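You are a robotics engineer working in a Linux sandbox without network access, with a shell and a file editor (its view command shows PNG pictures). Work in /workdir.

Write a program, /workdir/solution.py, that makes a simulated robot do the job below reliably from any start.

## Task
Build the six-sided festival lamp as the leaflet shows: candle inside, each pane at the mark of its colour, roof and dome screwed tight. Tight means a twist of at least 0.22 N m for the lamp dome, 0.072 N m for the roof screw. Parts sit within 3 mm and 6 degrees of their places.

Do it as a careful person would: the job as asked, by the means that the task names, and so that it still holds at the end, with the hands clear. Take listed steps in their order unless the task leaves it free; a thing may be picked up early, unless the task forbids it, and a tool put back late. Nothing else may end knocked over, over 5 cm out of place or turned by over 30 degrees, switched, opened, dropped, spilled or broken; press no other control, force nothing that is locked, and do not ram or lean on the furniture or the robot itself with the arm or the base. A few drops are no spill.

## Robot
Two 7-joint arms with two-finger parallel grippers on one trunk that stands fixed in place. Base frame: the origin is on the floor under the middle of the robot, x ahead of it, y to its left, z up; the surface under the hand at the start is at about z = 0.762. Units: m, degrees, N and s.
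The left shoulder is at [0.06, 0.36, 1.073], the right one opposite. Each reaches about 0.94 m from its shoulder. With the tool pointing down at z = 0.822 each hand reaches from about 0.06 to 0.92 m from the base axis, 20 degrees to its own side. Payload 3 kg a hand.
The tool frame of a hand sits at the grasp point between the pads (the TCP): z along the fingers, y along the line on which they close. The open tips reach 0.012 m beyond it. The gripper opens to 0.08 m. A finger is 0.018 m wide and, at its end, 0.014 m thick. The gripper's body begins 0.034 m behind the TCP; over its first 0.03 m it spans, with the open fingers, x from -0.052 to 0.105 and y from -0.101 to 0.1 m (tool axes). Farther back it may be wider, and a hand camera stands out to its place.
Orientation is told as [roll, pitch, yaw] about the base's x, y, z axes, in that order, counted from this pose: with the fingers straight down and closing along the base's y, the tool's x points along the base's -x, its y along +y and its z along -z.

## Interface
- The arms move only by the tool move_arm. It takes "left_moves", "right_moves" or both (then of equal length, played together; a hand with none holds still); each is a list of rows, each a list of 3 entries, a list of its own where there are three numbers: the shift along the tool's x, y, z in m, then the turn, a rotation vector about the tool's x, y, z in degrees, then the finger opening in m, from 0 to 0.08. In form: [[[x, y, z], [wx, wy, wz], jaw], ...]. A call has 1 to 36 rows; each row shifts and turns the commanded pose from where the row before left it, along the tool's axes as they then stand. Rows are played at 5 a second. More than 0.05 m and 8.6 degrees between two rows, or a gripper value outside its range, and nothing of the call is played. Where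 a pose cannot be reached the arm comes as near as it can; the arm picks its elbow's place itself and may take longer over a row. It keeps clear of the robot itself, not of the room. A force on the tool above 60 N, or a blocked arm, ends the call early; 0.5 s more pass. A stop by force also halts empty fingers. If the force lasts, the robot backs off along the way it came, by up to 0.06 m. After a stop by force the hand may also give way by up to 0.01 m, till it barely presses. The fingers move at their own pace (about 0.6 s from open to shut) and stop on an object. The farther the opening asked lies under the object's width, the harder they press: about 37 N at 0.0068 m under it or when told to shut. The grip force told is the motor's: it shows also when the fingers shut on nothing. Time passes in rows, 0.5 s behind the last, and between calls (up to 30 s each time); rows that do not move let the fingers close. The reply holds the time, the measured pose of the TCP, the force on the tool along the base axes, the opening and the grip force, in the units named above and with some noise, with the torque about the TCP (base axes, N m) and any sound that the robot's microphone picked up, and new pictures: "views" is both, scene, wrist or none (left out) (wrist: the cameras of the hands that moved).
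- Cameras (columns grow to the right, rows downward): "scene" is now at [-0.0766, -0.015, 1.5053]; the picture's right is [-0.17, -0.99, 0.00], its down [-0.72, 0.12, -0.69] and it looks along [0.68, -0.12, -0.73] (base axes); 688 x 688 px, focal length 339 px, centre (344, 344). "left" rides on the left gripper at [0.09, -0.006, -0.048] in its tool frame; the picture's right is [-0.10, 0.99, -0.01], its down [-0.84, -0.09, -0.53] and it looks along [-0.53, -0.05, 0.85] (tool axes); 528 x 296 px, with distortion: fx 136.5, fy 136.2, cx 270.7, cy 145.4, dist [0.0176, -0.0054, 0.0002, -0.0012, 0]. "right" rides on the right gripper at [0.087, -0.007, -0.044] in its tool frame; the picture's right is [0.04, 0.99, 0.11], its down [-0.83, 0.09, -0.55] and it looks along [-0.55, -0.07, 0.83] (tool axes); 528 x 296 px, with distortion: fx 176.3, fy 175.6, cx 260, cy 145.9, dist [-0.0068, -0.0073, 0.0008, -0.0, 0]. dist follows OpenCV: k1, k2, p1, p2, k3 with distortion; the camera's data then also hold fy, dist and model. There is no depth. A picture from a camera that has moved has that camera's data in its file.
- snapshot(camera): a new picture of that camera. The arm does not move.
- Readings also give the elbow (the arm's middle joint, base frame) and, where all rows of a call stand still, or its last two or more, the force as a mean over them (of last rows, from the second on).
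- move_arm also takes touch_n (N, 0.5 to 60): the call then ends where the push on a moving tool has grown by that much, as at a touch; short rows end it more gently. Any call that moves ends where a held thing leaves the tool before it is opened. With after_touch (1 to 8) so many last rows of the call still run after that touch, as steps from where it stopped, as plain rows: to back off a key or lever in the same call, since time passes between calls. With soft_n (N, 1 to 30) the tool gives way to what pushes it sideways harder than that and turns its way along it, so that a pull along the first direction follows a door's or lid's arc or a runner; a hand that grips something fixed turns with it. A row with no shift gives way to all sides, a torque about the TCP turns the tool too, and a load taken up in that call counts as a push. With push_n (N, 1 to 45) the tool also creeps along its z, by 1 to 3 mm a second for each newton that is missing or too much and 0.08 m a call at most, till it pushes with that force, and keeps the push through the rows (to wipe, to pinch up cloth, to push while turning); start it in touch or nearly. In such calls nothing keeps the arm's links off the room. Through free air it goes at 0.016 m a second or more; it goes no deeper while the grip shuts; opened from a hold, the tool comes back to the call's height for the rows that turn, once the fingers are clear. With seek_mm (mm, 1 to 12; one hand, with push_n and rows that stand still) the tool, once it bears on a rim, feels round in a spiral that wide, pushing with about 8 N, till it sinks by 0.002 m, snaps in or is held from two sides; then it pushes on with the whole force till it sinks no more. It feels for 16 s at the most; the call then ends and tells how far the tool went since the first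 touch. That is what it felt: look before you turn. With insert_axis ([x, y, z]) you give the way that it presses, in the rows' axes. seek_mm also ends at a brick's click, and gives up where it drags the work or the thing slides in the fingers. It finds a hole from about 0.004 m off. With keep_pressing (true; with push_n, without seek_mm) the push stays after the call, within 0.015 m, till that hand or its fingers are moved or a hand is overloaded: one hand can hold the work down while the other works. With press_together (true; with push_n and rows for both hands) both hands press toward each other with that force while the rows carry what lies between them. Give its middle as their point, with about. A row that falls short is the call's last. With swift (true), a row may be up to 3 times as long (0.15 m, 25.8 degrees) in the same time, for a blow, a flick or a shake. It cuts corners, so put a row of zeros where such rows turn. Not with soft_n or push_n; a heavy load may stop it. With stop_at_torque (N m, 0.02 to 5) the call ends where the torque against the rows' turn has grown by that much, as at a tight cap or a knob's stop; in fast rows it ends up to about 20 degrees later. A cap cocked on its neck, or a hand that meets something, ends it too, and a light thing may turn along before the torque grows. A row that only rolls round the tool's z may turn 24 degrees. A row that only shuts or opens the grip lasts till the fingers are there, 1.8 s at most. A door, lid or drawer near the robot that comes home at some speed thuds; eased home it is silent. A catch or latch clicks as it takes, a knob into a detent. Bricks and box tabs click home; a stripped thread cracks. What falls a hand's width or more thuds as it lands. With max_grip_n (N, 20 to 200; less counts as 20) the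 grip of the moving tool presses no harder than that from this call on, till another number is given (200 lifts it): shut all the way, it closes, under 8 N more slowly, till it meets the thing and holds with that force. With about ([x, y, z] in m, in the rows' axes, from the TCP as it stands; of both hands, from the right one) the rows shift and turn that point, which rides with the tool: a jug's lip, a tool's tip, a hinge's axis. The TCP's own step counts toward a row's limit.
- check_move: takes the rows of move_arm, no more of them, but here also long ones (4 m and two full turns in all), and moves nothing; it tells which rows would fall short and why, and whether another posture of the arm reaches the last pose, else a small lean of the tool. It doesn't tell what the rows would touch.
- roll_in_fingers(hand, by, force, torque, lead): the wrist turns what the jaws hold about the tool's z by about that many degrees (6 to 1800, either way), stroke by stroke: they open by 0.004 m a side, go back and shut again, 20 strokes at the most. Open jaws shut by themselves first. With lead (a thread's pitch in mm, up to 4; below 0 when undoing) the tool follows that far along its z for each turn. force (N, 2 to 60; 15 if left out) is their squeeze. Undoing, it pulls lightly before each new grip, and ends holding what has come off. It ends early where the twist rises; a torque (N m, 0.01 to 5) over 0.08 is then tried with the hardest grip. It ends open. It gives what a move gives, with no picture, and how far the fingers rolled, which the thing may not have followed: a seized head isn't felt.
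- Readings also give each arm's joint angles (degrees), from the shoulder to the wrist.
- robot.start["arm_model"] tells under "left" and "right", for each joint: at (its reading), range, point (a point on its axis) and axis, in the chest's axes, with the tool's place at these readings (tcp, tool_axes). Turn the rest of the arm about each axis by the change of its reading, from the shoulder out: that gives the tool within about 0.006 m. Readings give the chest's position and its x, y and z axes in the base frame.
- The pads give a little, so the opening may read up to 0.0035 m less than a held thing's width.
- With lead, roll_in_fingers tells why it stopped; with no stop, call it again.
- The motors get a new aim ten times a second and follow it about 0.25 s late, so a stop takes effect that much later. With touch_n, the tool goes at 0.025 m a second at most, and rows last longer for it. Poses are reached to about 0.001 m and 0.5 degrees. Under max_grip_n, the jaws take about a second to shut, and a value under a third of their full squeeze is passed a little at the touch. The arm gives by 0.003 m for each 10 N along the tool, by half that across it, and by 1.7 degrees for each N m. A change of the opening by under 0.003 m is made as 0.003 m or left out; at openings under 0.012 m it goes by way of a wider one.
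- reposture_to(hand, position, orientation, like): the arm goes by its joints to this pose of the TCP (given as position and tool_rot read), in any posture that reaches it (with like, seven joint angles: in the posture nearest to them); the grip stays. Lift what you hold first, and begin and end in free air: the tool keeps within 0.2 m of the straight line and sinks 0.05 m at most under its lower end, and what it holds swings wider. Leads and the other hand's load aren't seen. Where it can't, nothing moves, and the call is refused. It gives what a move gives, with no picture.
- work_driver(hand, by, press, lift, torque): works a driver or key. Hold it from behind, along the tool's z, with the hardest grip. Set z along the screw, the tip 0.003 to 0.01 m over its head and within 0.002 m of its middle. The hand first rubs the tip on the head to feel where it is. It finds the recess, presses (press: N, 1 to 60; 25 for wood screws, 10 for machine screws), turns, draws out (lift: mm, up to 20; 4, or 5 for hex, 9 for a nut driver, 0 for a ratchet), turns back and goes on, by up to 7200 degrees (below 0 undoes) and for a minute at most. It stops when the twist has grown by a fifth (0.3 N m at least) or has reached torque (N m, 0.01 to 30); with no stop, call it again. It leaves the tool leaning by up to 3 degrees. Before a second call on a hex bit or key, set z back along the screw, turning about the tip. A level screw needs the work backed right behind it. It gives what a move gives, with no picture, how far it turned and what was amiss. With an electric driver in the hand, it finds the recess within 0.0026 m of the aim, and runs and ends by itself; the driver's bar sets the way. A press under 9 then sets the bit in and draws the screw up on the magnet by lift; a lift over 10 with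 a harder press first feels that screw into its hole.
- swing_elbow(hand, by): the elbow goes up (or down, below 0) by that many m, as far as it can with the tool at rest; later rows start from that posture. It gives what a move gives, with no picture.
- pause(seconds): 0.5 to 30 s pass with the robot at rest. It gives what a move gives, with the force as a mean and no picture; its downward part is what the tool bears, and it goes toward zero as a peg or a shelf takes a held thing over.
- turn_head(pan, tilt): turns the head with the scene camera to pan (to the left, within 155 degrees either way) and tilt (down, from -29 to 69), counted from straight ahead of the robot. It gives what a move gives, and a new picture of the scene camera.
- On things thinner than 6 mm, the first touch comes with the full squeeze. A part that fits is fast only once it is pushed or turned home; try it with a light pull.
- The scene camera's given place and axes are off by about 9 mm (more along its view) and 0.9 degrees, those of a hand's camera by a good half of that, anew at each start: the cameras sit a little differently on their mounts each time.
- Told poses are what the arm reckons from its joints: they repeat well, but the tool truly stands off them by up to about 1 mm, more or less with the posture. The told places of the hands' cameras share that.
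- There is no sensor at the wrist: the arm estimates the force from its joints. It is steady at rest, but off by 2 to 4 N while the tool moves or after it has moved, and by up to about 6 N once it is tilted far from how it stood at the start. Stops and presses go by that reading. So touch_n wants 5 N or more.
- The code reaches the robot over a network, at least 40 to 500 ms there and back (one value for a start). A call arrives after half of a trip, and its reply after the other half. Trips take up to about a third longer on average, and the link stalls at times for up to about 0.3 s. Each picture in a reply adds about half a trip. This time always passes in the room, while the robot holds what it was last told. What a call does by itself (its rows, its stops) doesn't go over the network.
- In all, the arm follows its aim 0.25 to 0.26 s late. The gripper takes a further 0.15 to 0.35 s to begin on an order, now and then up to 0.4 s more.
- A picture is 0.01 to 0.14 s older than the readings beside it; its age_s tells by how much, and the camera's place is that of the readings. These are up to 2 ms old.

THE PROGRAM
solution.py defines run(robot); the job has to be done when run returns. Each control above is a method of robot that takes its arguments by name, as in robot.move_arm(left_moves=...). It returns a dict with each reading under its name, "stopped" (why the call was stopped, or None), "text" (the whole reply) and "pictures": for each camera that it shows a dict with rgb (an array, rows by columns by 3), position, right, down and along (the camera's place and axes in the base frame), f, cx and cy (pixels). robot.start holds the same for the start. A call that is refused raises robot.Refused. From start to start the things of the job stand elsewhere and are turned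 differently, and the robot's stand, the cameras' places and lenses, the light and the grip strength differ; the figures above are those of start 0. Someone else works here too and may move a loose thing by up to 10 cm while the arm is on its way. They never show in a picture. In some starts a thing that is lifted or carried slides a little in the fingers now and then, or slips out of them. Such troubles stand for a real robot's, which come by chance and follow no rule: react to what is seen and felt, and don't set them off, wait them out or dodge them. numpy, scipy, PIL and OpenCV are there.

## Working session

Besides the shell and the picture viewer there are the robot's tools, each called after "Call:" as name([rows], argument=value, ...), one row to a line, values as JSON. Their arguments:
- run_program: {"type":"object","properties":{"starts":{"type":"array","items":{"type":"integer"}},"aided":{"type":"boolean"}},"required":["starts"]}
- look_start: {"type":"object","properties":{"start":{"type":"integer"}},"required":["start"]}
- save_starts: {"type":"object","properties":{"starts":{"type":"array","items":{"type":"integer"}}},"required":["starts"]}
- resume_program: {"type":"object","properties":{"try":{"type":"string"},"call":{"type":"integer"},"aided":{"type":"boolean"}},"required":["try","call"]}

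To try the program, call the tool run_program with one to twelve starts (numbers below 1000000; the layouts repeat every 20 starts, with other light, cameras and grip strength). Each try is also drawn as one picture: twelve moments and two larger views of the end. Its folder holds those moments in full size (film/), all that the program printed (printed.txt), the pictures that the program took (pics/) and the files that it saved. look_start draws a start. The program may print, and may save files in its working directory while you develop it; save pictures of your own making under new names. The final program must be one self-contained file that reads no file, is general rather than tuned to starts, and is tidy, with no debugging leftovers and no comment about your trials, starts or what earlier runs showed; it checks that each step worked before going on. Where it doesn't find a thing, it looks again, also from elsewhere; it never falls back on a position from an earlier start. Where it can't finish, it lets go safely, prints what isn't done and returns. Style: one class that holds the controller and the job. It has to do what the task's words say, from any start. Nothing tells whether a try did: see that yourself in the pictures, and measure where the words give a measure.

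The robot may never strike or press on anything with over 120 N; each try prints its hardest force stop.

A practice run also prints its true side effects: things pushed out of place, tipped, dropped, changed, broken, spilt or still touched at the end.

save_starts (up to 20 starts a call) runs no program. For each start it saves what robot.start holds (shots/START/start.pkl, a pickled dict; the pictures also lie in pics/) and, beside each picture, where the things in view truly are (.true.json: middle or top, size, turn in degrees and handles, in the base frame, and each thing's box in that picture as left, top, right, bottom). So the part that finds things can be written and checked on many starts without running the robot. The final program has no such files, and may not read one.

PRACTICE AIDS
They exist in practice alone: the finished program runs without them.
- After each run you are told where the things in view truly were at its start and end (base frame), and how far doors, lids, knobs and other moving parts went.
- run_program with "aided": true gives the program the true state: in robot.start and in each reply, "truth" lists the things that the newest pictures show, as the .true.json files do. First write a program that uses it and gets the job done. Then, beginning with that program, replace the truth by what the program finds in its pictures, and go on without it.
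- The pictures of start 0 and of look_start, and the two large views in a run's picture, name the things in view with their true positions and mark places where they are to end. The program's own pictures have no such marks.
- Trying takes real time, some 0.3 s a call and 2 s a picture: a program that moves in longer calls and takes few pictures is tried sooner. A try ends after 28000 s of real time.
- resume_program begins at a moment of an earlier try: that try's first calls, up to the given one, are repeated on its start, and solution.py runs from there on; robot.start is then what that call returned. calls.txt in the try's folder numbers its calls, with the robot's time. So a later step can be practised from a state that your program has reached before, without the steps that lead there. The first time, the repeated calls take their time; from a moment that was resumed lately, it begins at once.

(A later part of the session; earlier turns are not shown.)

```bash
cd /workdir && ls runs | tail -15 && wc -l src/*.py
```

```text
025_start7
025_start9
026_start14
027_start1
027_start17
027_start6
027_start9
028_start0
028_start1
028_start11
028_start15
028_start2
028_start6
028_start7
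028_start9
  116 src/10_head.py
   69 src/20_models.py
  184 src/30_see.py
   95 src/35_find.py
  139 src/50_move.py
  141 src/60_look.py
   87 src/70_handle.py
  193 src/80_job.py
 1024 total
```

```bash
cd /workdir && cat src/10_head.py src/20_models.py
```

```text
"""Builds the six-sided festival lamp. Lengths are in mm, angles in degrees, poses 4 x 4 matrices."""
from itertools import permutations, product
from operator import itemgetter
from types import SimpleNamespace

import cv2
import numpy as np
from numpy.linalg import inv, norm
from scipy.optimize import linear_sum_assignment
from scipy.spatial import ConvexHull, cKDTree
from scipy.spatial.distance import cdist
from scipy.spatial.transform import Rotation


# ---------------------------------------------------------------- geometry

def pose(x=0.0, y=0.0, z=0.0, yaw=0.0, pitch=0.0, roll=0.0):
    result = np.eye(4)
    result[:3, :3] = Rotation.from_euler("xyz", [roll, pitch, yaw], degrees=True).as_matrix()
    result[:3, 3] = x, y, z
    return result


def turn(vector, about=(0, 0, 0)):
    """The motion that turns by a rotation vector about a point."""
    result = np.eye(4)
    result[:3, :3] = Rotation.from_rotvec(vector, degrees=True).as_matrix()
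    result[:3, 3] = about - result[:3, :3] @ about
    return result


def rotvec(place):
    return Rotation.from_matrix(place[:3, :3]).as_rotvec(degrees=True)


def heading(place):
    """A pose's turn about the vertical, read from its y axis."""
    return np.degrees(np.arctan2(-place[0, 1], place[1, 1]))


def lean(place):
    """The angle between a pose's z axis and the vertical."""
    return np.degrees(np.arccos(np.clip(place[2, 2], -1, 1)))


def apart(first, second):
    """The level distance between two poses."""
    return norm((first - second)[:2, 3])


def carry(place, points):
    """Points as a pose, or each of a stack of poses, puts them."""
    points = np.asarray(points, place.dtype)
    shift = place[..., None, :3, 3] if points.ndim > 1 else place[..., :3, 3]
    return points @ np.swapaxes(place[..., :3, :3], -1, -2) + shift


def unit(vectors):
    return vectors / (norm(vectors, axis=-1, keepdims=True) + 1e-9)


def thinned(rows, count):
    return rows[np.linspace(0, len(rows) - 1, min(count, len(rows))).astype(int)]


def spread_out(origin, xs, ys, zs=(0,), yaws=(0,), rests=(np.eye(4),)):
    """Every resting pose, at every turn and every grid point in the origin's axes."""
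    turns = np.array([origin @ pose(yaw=yaw) @ rest for yaw in yaws for rest in rests], np.float32)
    shifts = np.stack(np.meshgrid(xs, ys, zs), -1).reshape(-1, 1, 3) @ origin[:3, :3].T
    poses = np.tile(turns, (len(shifts), 1, 1, 1))
    poses[..., :3, 3] += shifts
    return poses.reshape(-1, 4, 4)


def box(xs, ys, zs):
    return np.array(list(product(xs, ys, zs)), float)


def lathe(*profile, sides=32, start=0.0):
    """The corners of regular polygons about the z axis, one for each (radius, height)."""
    angles = np.radians(start + np.arange(sides) * 360 / sides)
    return np.array([(r * np.cos(a), r * np.sin(a), z) for r, z in profile for a in angles])


def patch(xs, ys, z):
    return box(xs, ys, [z])[[0, 2, 3, 1]]


def shape(solids, marks=(), plain=(), spacing=5.0, core=None):
    """A model of convex solids and flat marks, with points along their edges. Plain solids only hide."""
    edges = []
    for corners in solids:
        hull = ConvexHull(corners)
        for face, side in product(range(len(hull.simplices)), range(3)):
            other = hull.neighbors[face, side]
            normals = hull.equations[[face, other], :3]
            if other > face and normals[0] @ normals[1] < 0.9999:
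                edges.append((*corners[np.delete(hull.simplices[face], side)], *normals))
    for corners in marks:
        normal = unit(np.cross(corners[1] - corners[0], corners[2] - corners[1]))
        edges += [(a, b, normal, normal) for a, b in zip(corners, np.roll(corners, -1, 0))]
    samples = []
    for a, b, first, second in edges:
        count = max(1, int(norm(b - a) / spacing))
        samples += [(a + (b - a) * (k + 1) / (count + 1), unit(b - a), first, second) for k in range(count)]
    points, tangents, first, second = np.swapaxes(samples, 0, 1)
    bodies = [*solids, *plain]
    if core is None:
        core = thinned(solids[0] + 0.35 * (solids[0].mean(0) - solids[0]), 11)
    return SimpleNamespace(
        points=points, tangents=tangents, first=first, second=second, corners=np.vstack(bodies), core=core,
        sharp=((first * second).sum(1) < 0.8) | (first == second).all(1),
        planes=[np.unique(ConvexHull(corners).equations.round(5), axis=0) for corners in bodies],
        balls=[(corners.mean(0), norm(corners - corners.mean(0), axis=1).max()) for corners in bodies])


# ---------------------------------------------------------------- the kit and the hand

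DOWN = pose(pitch=180)
SIDE = {"left": 1, "right": -1}
# The left shoulder; the sixth joint's place beside and behind the TCP; the middle of the seventh joint's range.
SHOULDER, WRIST_ASIDE, WRIST_BEHIND, WRIST_MIDDLE = np.array([60, 360, 1073]), 88, 207, -45
EASY_STRETCH, FULL_STRETCH = 660, 708
POST_TOP, POST_CIRCLE, BASE_TOP, SLOT_RADIUS, ROOF_SEAT = 122.0, 66.0, 16.0, 57.16, 116.0
POSTS = [pose(yaw=angle) @ pose(POST_CIRCLE) for angle in range(30, 360, 60)]
SCREW_POSTS = [pose(y=POST_CIRCLE), pose(y=-POST_CIRCLE)]
SIDES = [pose(yaw=angle) for angle in range(0, 360, 60)]
PANE_ORDER = [(3, "front"), (0, "back"), (4, "front right"), (1, "back left"), (2, "front left"), (5, "back right")]

FRAME = shape(
    [lathe((87, 0.3), (87, 15.6), sides=6, start=30)],
    marks=[carry(side, patch((63.4, 75), (-17.1, 17.1), 16.6)) for side in SIDES] + [lathe((22.2, 22.7))]
    + [carry(post, lathe((7.1, POST_TOP), sides=16)) for post in POSTS]
    + [carry(post, lathe((2.4, POST_TOP), sides=16)) for post in SCREW_POSTS],
    plain=[carry(post, lathe((7, BASE_TOP), (7, POST_TOP), sides=12)) for post in POSTS]
    + [carry(side, box((53.5, 61), (21 * way, 33 * way), (BASE_TOP, POST_TOP))) for side in SIDES for way in (1, -1)],
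    core=np.vstack([carry(post, box([0], [0], (50, 95))) for post in POSTS]))
PANE = shape([box((-25.1, 25.1), (-2, 2), (0.4, 103.9))], spacing=4, core=box((-19, 0, 19), [0], (24, 42, 70, 96)))
CANDLE = shape([lathe((18.7, 0), (19, 77.5))], plain=[lathe((3, 78), (4, 86), (1, 96), sides=8)])
ROOF = shape([lathe((79.3, 0), (79.3, 10), sides=6, start=30), lathe((8, 10), (8, 27), sides=16),
              lathe((3.7, 27), (3.7, 37), sides=12)],
             marks=[carry(post, lathe((3, 10), sides=16)) for post in SCREW_POSTS])
DOME = shape([lathe((40.7, 0), (43.7, 8), (43.6, 16), (39.5, 24), (30.4, 32), (10, 44), sides=12),
              lathe((12.8, 49.5), (12.8, 61.4), (1, 70.6), sides=16)])
SCREW = shape([lathe((4.5, 9), (4.5, 12), (3.6, 13), sides=16), lathe((2.3, 0.8), (2.3, 9), sides=12)], spacing=1.5)
ROUNDING = lathe((1, -3.9), (2.8, -2.8), (3.9, -1), (3.9, 1), (2.8, 2.8), (1, 3.9), sides=12, start=15)
DRIVER = shape(
    [(box((-16.5, 16.5), (-16.5, 16.5), (116.2, 215.4))[:, None] + ROUNDING).reshape(-1, 3),
     lathe((3.3, 12), (3.3, 86), sides=12)],
    marks=[carry(pose(yaw=yaw, roll=90), patch((-12.8, 12.8), (126, 190), 21.4)) for yaw in (0, 180)]
    + [carry(pose(yaw=yaw), patch((1.3, 5.2), (-1.3, 1.3), 220.3)) for yaw in range(0, 360, 90)],
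    plain=[lathe((7, 86), (13.5, 98), (13.5, 114), sides=12), box((-32, 32), (-4, 4), (98, 107))])
HOLDER = shape([box((-14, 14), (-31.2, 31.2), (0, 17.8))])
BLOCK = shape([box((-35, 35), (-52.5, 52.5), (0, 70))], marks=[lathe((5.4, 70), sides=16)])
FINGER = shape([box((-9.5, 9.5), (2, 8.95), (-5.4, 8.95))], spacing=2,
               plain=[box((-11, 11), (0, 2.5), (-8, 10)), box((-9, 9), (9.1, 14), (-4, 9)),
                      np.r_[box((-9, 9), (9.1, 14), [-4]), box((-9, 9), (17, 26), (-22, -34))]])

# Bounds on hue, saturation and brightness (as a share of the picture's median).
TONES = {"red": ((-25, 0.33, 0.2), (16, 1, 9)), "yellow": ((32, 0.42, 0.3), (62, 1, 9)),
         "blue": ((195, 0.12, 0.2), (270, 1, 9)), "green": ((105, 0.33, 0.15), (160, 1, 9)),
         "brass": ((32, 0.3, 0.5), (58, 0.68, 9)), "wood": ((20, 0.15, 0.3), (44, 0.56, 9)),
         "pale": ((-60, 0, 0.5), (300, 0.33, 9)), "steel": ((-60, 0, 0), (300, 0.2, 9)),
         "russet": ((0, 0.12, 0.1), (28, 0.6, 9)), "dark": ((-60, 0, 0), (300, 1, 0.7))}
CAMERA_SLACK = (5, 5, 5, 0.5, 0.5, 0.5)
BUILT_SLACK = (0.5, 0.5, 0.3, 0.02, 0.02, 0.3)

# In the axes of the frame on its board: the board's middle, half size and thickness, and the leaflet's easel.
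BOARD_MIDDLE, BOARD_HALF, BOARD_THICKNESS = (-20, 0), (160, 400), 10
LEAFLET = carry(pose(170, pitch=19), box([0], range(-320, 321, 20), range(0, 301, 20)))


def thing(name, model, tone, **traits):
    """A part of the kit. Its pose is in the base frame, or in the tool's while a hand holds it."""
    usual = dict(
        pose=None, hand=None, spot=None, seat=None,
        # How it is looked for: grid step, turns and heights tried, turns that look nearly alike, slack of the fit,
        # least score, viewing distance.
        grid=5, turns=[0], levels=[0], guises=[], slack=(8, 8, 0.7, 0.03, 0.03, 8), least=0.45, distance=340,
        # How it is taken: height of the TCP on it, turns and shifts of the tool, opening, width, grip force.
        height=0, grasps=range(0, 360, 15), shifts=[0], opening=0, width=0, force=200)
    return SimpleNamespace(name=name, shape=model, tone=tone, **{**usual, **traits})
```

```bash
cd /workdir && cat src/30_see.py src/35_find.py
```

```text
class LampBuilder:
    def __init__(self, robot):
        self.robot = robot
        self.cameras = {}
        self.openings = dict.fromkeys(SIDE, 80)
        self.board = None
        self.marks = []
        round_slack = (8, 8, 0.7, 0.1, 0.1, 0.1)
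        self.frame = thing("frame", FRAME, "dark", turns=range(-24, 25, 8), seat=pose(), least=0.48)
        self.candle = thing("candle", CANDLE, "pale", grid=4, slack=round_slack, height=76, opening=56, width=37)
        self.panes = [thing(tone + " pane", PANE, tone, grid=4, turns=range(0, 180, 10), slack=(6, 6, 1, 2.5, 2.5, 10),
                            height=94, grasps=(0, 180), opening=22, width=4) for tone in 2 * ("red", "yellow", "blue")]
        self.roof = thing("roof", ROOF, "wood", grid=6, turns=range(0, 60, 6), guises=(60, 120),
                          height=24.5, opening=40, width=15.6)
        self.screws = [thing("screw", SCREW, "steel", grid=1.5, levels=(0, 9), slack=round_slack, distance=150,
                             height=19, shifts=(0, 4, -4, 7.5, -7.5), opening=18, width=7.7, force=25) for _ in range(2)]
        self.dome = thing("dome", DOME, "brass", turns=(0, 15), least=0.38, height=55, opening=45, width=25.8)
        self.driver = thing("screwdriver", DRIVER, "green", turns=range(0, 180, 15), levels=[6], guises=[90], least=0.4,
                            slack=(8, 8, 1, 1.5, 1.5, 10), height=198, grasps=(90, 270), opening=70, width=42.2)
        self.block = thing("tool block", BLOCK, "wood", turns=range(0, 180, 10))
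        self.holder = thing("screw holder", HOLDER, "russet", grid=4, turns=range(0, 180, 15))
        self.parts = [self.frame, self.driver, self.block, self.candle, self.roof, self.dome, self.holder,
                      *self.panes, *self.screws]
        self.note(robot.start)

    # ------------------------------------------------------------ pictures

    def note(self, reply):
        """Takes in a reply's readings and pictures."""
        self.reply = reply
        self.views = [self.view(name, picture) for name, picture in (reply.get("pictures") or {}).items()]
        return reply

    def tool(self, hand):
        roll, pitch, yaw = self.reply[hand + "_tool_rot"]
        return pose(*np.multiply(self.reply[hand + "_position"], 1000), yaw, pitch, roll) @ DOWN

    def view(self, name, picture):
        told = pose(*np.multiply(picture["position"], 1000))
        told[:3, :3] = Rotation.from_matrix(np.c_[picture["right"], picture["down"], picture["along"]]).as_matrix()
        if name not in self.cameras:
            mount = inv(self.tool(name)) @ told if name in SIDE else np.eye(4)
            self.cameras[name] = SimpleNamespace(told=mount, mount=mount, error=np.zeros(6), white=np.ones(3))
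        camera = self.cameras[name]
        image = cv2.GaussianBlur(np.asarray(picture["rgb"], np.float32), (0, 0), 0.6)
        slopes = [cv2.Scharr(image, -1, *order, scale=1 / 32) for order in ((1, 0), (0, 1))]
        return SimpleNamespace(
            name=name, camera=camera, tool=told @ inv(camera.told), image=image, slopes=slopes, maps={},
            grain=np.percentile(norm(slopes[0], axis=2), 40), jaw=1000 * self.reply.get(name + "_grip_width", 0),
            lens=np.r_[picture["f"], picture.get("fy", picture["f"]), picture["cx"] - 0.5, picture["cy"] - 0.5,
                       picture.get("dist", np.zeros(5))].tolist())

    @staticmethod
    def project(view, points):
        """The pixels of points, and which of them lie in the picture."""
        x, y, z = np.moveaxis(carry(inv(view.tool @ view.camera.mount).astype(points.dtype), points), -1, 0)
        x, y = x / np.maximum(z, 1), y / np.maximum(z, 1)
        fx, fy, cx, cy, k1, k2, p1, p2, k3 = view.lens
        r2 = np.minimum(x * x + y * y, 5)
        gain = 1 + r2 * (k1 + r2 * (k2 + r2 * k3))
        u = fx * (x * gain + 2 * p1 * x * y + p2 * (r2 + 2 * x * x)) + cx
        v = fy * (y * gain + 2 * p2 * x * y + p1 * (r2 + 2 * y * y)) + cy
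        rows, columns = view.image.shape[:2]
        return np.stack([u, v], -1), (z > 10) & (r2 < 3) & (u > 3) & (u < columns - 4) & (v > 3) & (v < rows - 4)

    @staticmethod
    def sample(image, pixels):
        grid = pixels.reshape(len(pixels), -1, 2).astype(np.float32)
        return cv2.remap(image, grid, None, cv2.INTER_CUBIC).reshape(*pixels.shape[:-1], -1)

    @staticmethod
    def fingers(jaw):
        return [thing("finger", FINGER, "dark", pose=pose(yaw=yaw) @ pose(y=jaw / 2), hand=True) for yaw in (0, 180)]

    @staticmethod
    def seen_at(part, view):
        return view.tool @ part.pose if part.hand else part.pose

    @staticmethod
    def hidden(model, eye, points):
        """Which points a model hides from an eye, all in the model's axes."""
        rays = points - eye
        ways, result = unit(rays), np.zeros(len(points), bool)
        for planes, (centre, radius) in zip(model.planes, model.balls):
            centre = centre - eye
            near = np.flatnonzero(~result & (centre @ centre - (ways @ centre) ** 2 < radius ** 2))
            if len(near):
                rate = rays[near] @ planes[:, :3].T + 1e-9
                cross = -(planes[:, :3] @ eye + planes[:, 3] + 0.1) / rate
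                result[near] = np.where(rate < 0, cross, 0).max(1) < np.where(rate > 0, cross, 1).min(1)
        return result

    def facing(self, model, eye):
        """The numbers of a model's edge points that show as edges from an eye in the model's axes."""
        first, second = (((eye - model.points) * normals).sum(1) > 0 for normals in (model.first, model.second))
        shown = np.flatnonzero((first ^ second) | (first & model.sharp))
        return shown[~self.hidden(model, eye, model.points[shown])]

    def in_sight(self, view, points, without=None):
        """Which points lie in the picture with no known thing before them."""
        clear = self.project(view, points)[1]
        eye = (view.tool @ view.camera.mount)[:3, 3]
        things = [part for part in self.parts
                  if part.pose is not None and part.hand in (None, view.name) and part is not without]
        for thing in things + self.fingers(view.jaw) * (view.name in SIDE):
            back = inv(self.seen_at(thing, view))
            clear[clear] = ~self.hidden(thing.shape, carry(back, eye), carry(back, points[clear]))
        return clear

    def outline(self, view, part):
        """The points on a part's edges that a view shows, and the edges' directions."""
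        model, place = part.shape, self.seen_at(part, view)
        shown = self.facing(model, (inv(place) @ view.tool @ view.camera.mount)[:3, 3])
        shown = shown[self.in_sight(view, carry(place, model.points[shown]), without=part)]
        return carry(place, model.points[shown]), model.tangents[shown] @ place[:3, :3].T

    def match(self, view, points, tangents, reach):
        """For each edge point: the normal in the picture, and how far along it the picture's edge lies."""
        pixels = self.project(view, points)[0]
        along = unit(self.project(view, points + 0.1 * tangents)[0] - pixels)
        normals = along[:, ::-1] * [1, -1]
        steps = np.arange(-np.ceil(reach) - 0.5, np.ceil(reach) + 0.6, 0.5)
        line = pixels[:, None] + steps[:, None] * normals[:, None]
        slopes = np.stack([self.sample(slope, line) for slope in view.slopes], -1)
        across = norm(np.einsum("nscd,nd->nsc", slopes, normals), axis=2)
        aslant = norm(np.einsum("nscd,nd->nsc", slopes, along), axis=2)[:, 1:-1]
        before, here, after = across[:, :-2], across[:, 1:-1], across[:, 2:]
        peaks = (here > before) & (here >= after) & (here > 1.7 * aslant) & (here > 2.5 * view.grain)
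        best = np.arange(len(points)), (peaks * np.sqrt(here) * np.exp(-(steps[1:-1] / reach) ** 2)).argmax(1)
        bend = np.minimum(before[best] - 2 * here[best] + after[best], -1e-6)
        offsets = steps[best[1] + 1] + 0.25 * (before[best] - after[best]) / bend
        return pixels, normals, np.where(peaks[best], offsets, 1e3), here[best] / view.grain

    def equations(self, view, part, pivot, reach):
        """How a part's edges move in a view with its pose and the camera's errors, and how far they should."""
        points, tangents = self.outline(view, part)
        if not len(points):
            return np.zeros((0, 12)), np.zeros(0), np.zeros(0)
        pixels, normals, offsets, contrast = self.match(view, points, tangents, reach)
        push = np.stack([((self.project(view, points + step)[0] - pixels) * normals).sum(1)
                         for step in 0.01 * np.eye(3)], 1) / 0.01
        in_tool, push_in_tool = carry(inv(view.tool), points), push @ view.tool[:3, :3]
        if part.hand:
            points, push = in_tool, push_in_tool
        rates = np.c_[push, np.radians(np.cross(points - pivot, push)), -push_in_tool,
                      -np.radians(np.cross(in_tool - view.camera.mount[:3, 3], push_in_tool))]
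        crowd = cKDTree(np.c_[pixels, 3 * abs(normals)])
        weights = contrast ** 2 / (contrast ** 2 + 25) / crowd.query_ball_point(crowd.data, 2.0, return_length=True)
        return rates, offsets, weights

    @staticmethod
    def remount(camera, error):
        camera.error = error
        camera.mount = pose(*error[:3]) @ turn(error[3:], camera.told[:3, 3]) @ camera.told

    def fit(self, part, views, slack, reach=3.0, camera=None):
        """Lays a part's edges on the pictures' edges, within the slack of its six freedoms.

        With a camera, that camera's mount is fitted too. Returns the share of edges found.
        """
        start = part.pose
        pivot = np.zeros(3) if part.hand else start[:3, 3]
        spread = np.r_[slack, CAMERA_SLACK if camera else np.full(6, 1e-6)]
        state = np.r_[np.zeros(6), camera.error if camera else np.zeros(6)]
        for reach in np.r_[np.geomspace(reach, 1.5, int(3 + reach)), 1.5, 1.5]:
            found = [self.equations(view, part, pivot + state[:3], reach) for view in views]
            score = np.mean(np.r_[[0] * 3, abs(np.concatenate([offsets for _, offsets, _ in found])) < 0.9])
            if camera:
                for view in views:
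                    for finger in self.fingers(view.jaw):
                        rates, offsets, weights = self.equations(view, finger, 0, 2 * reach)
                        found.append((rates * (np.arange(12) >= 6) / 2, offsets / 2, weights / 2))
            rates, offsets, weights = map(np.concatenate, zip(*found))
            step = np.zeros(12)
            for _ in range(4):
                trust = 4 * weights * (offsets < 100) / (1 + (3 * (offsets - rates @ step) / reach) ** 2) ** 1.5
                step = np.linalg.solve(rates.T * trust @ rates + np.diag(spread ** -2.0),
                                       rates.T * trust @ offsets - state / spread ** 2)
            state = state + step
            part.pose = pose(*state[:3]) @ turn(state[3:6], pivot) @ start
            if camera:
                self.remount(camera, state[6:])
        return score

    # ------------------------------------------------------------ finding things

    @staticmethod
    def tone_map(view, tone):
        """Which pixels of a view have a tone."""
        if tone not in view.maps:
            hsv = cv2.cvtColor(view.image / view.camera.white.astype(np.float32), cv2.COLOR_RGB2HSV)
            hsv[..., 0] = (hsv[..., 0] + 60) % 360 - 60
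            hsv[..., 2] /= np.median(hsv[..., 2])
            view.maps[tone] = ((hsv >= TONES[tone][0]) & (hsv <= TONES[tone][1])).all(2)
        return view.maps[tone]

    @staticmethod
    def edge_map(view):
        """For each of eight directions, each pixel's distance from the nearest edge that runs that way."""
        if "edges" not in view.maps:
            channel = np.hypot(*view.slopes).argmax(2)[..., None]
            dx, dy = (np.take_along_axis(slope, channel, 2)[..., 0] * 50 / view.grain for slope in view.slopes)
            edges = cv2.Canny(dx.astype(np.int16), dy.astype(np.int16), 110, 190, L2gradient=True) > 0
            way = np.arctan2(dx, -dy) * 8 / np.pi
            view.maps["edges"] = np.array([
                cv2.distanceTransform(np.uint8(~edges | (abs((way - k + 4) % 8 - 4) > 1)), cv2.DIST_L2, 3)
                for k in range(8)])
        return view.maps["edges"]

    def pixels_of(self, view, points):
        pixels, inside = self.project(view, points)
        columns, rows = np.moveaxis(np.where(inside[..., None], pixels + 0.5, 0).astype(np.int32), -1, 0)
        return pixels, rows, columns, inside

    def tone_score(self, part, views, poses):
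        """For each pose: the share of the part's core that has its tone."""
        hits = count = 0
        for view in views:
            places = np.float32(view.tool @ poses if part.hand else poses)
            _, rows, columns, inside = self.pixels_of(view, carry(places, part.shape.core))
            if len(poses) == 1:
                inside = self.in_sight(view, carry(places[0], part.shape.core), without=part)[None]
            hits = hits + (self.tone_map(view, part.tone)[rows, columns] & inside).sum(1)
            count = count + inside.sum(1)
        return hits / (count + 2)

    def edge_score(self, part, views, poses, blur):
        """For each pose: how well the part's outline lies, within a blur in mm, on edges of its direction."""
        hits, count = np.zeros((2, len(poses)))
        for view in views:
            places = np.float32(view.tool @ poses if part.hand else poses)
            eyes = np.einsum("nji,nj->ni", places[:, :3, :3], (view.tool @ view.camera.mount - places)[:, :3, 3])
            aspects = np.round(3 * unit(eyes - part.shape.core.mean(0))) @ [1, 7, 49]
            for aspect in np.unique(aspects):
                group = np.flatnonzero(aspects == aspect)
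                shown = thinned(self.facing(part.shape, eyes[group].mean(0)), 48)
                points, tangents = part.shape.points[shown], part.shape.tangents[shown]
                for some in np.array_split(group, 1 + len(group) // 5000):
                    pixels, rows, columns, inside = self.pixels_of(view, carry(places[some], points))
                    along = self.project(view, carry(places[some], points + tangents))[0] - pixels
                    way = np.round(np.arctan2(along[..., 1], along[..., 0]) * (8 / np.pi)).astype(np.int32)
                    width = 1 + blur * view.lens[0] / norm(eyes[some], axis=1)[:, None]
                    close = [np.exp(-(self.edge_map(view)[(way + k) % 8, rows, columns] / width) ** 2) for k in (0, 4)]
                    hits[some] += ((close[0] - close[1] / 2) * inside).sum(1)
                    count[some] += inside.sum(1)
        return hits / (count + 15)

    def rate(self, part, views, place, slack):
        """Fits a part from a first guess, without keeping the result. Returns its score and pose."""
        known, part.pose = part.pose, place.astype(float)
        score = self.fit(part, views, slack) * min(1, 0.4 + self.tone_score(part, views, part.pose[None])[0])
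        place, part.pose = part.pose, known
        for twin in self.parts:
            if twin.name == part.name and twin is not part and twin.pose is not None:
                score *= cdist(carry(place, part.shape.core), carry(twin.pose, part.shape.core)).min() > 2.5 * part.grid
        self.trace(part, views, score)
        return score, place

    def search(self, part, views, poses, slack, results=(), tries=8):
        """Fits a part at the likeliest of many poses and takes the best result. Tells whether it is good enough."""
        tones = self.tone_score(part, views, poses)
        keep = tones >= 0.55 * tones.max()
        poses, results = poses[keep], list(results)
        scores = self.edge_score(part, views, poses, 0.6 * part.grid) * (1 + tones[keep])
        middles = carry(poses, part.shape.core.mean(0))
        for _ in range(tries):
            best = scores.argmax()
            scores[norm(middles - middles[best], axis=1) < 1.8 * part.grid] = -np.inf
            results.append(self.rate(part, views, poses[best], slack))
        _, place = max(results, key=itemgetter(0))
        if part.seat is None and not part.hand:
            results += [self.rate(part, views, place @ pose(yaw=yaw), slack) for yaw in (0, *part.guises)]
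        score, place = max(results, key=itemgetter(0))
        if score > part.least:
            part.pose = place
        return score > part.least

    def trace(self, part, views, score):
        pass
```

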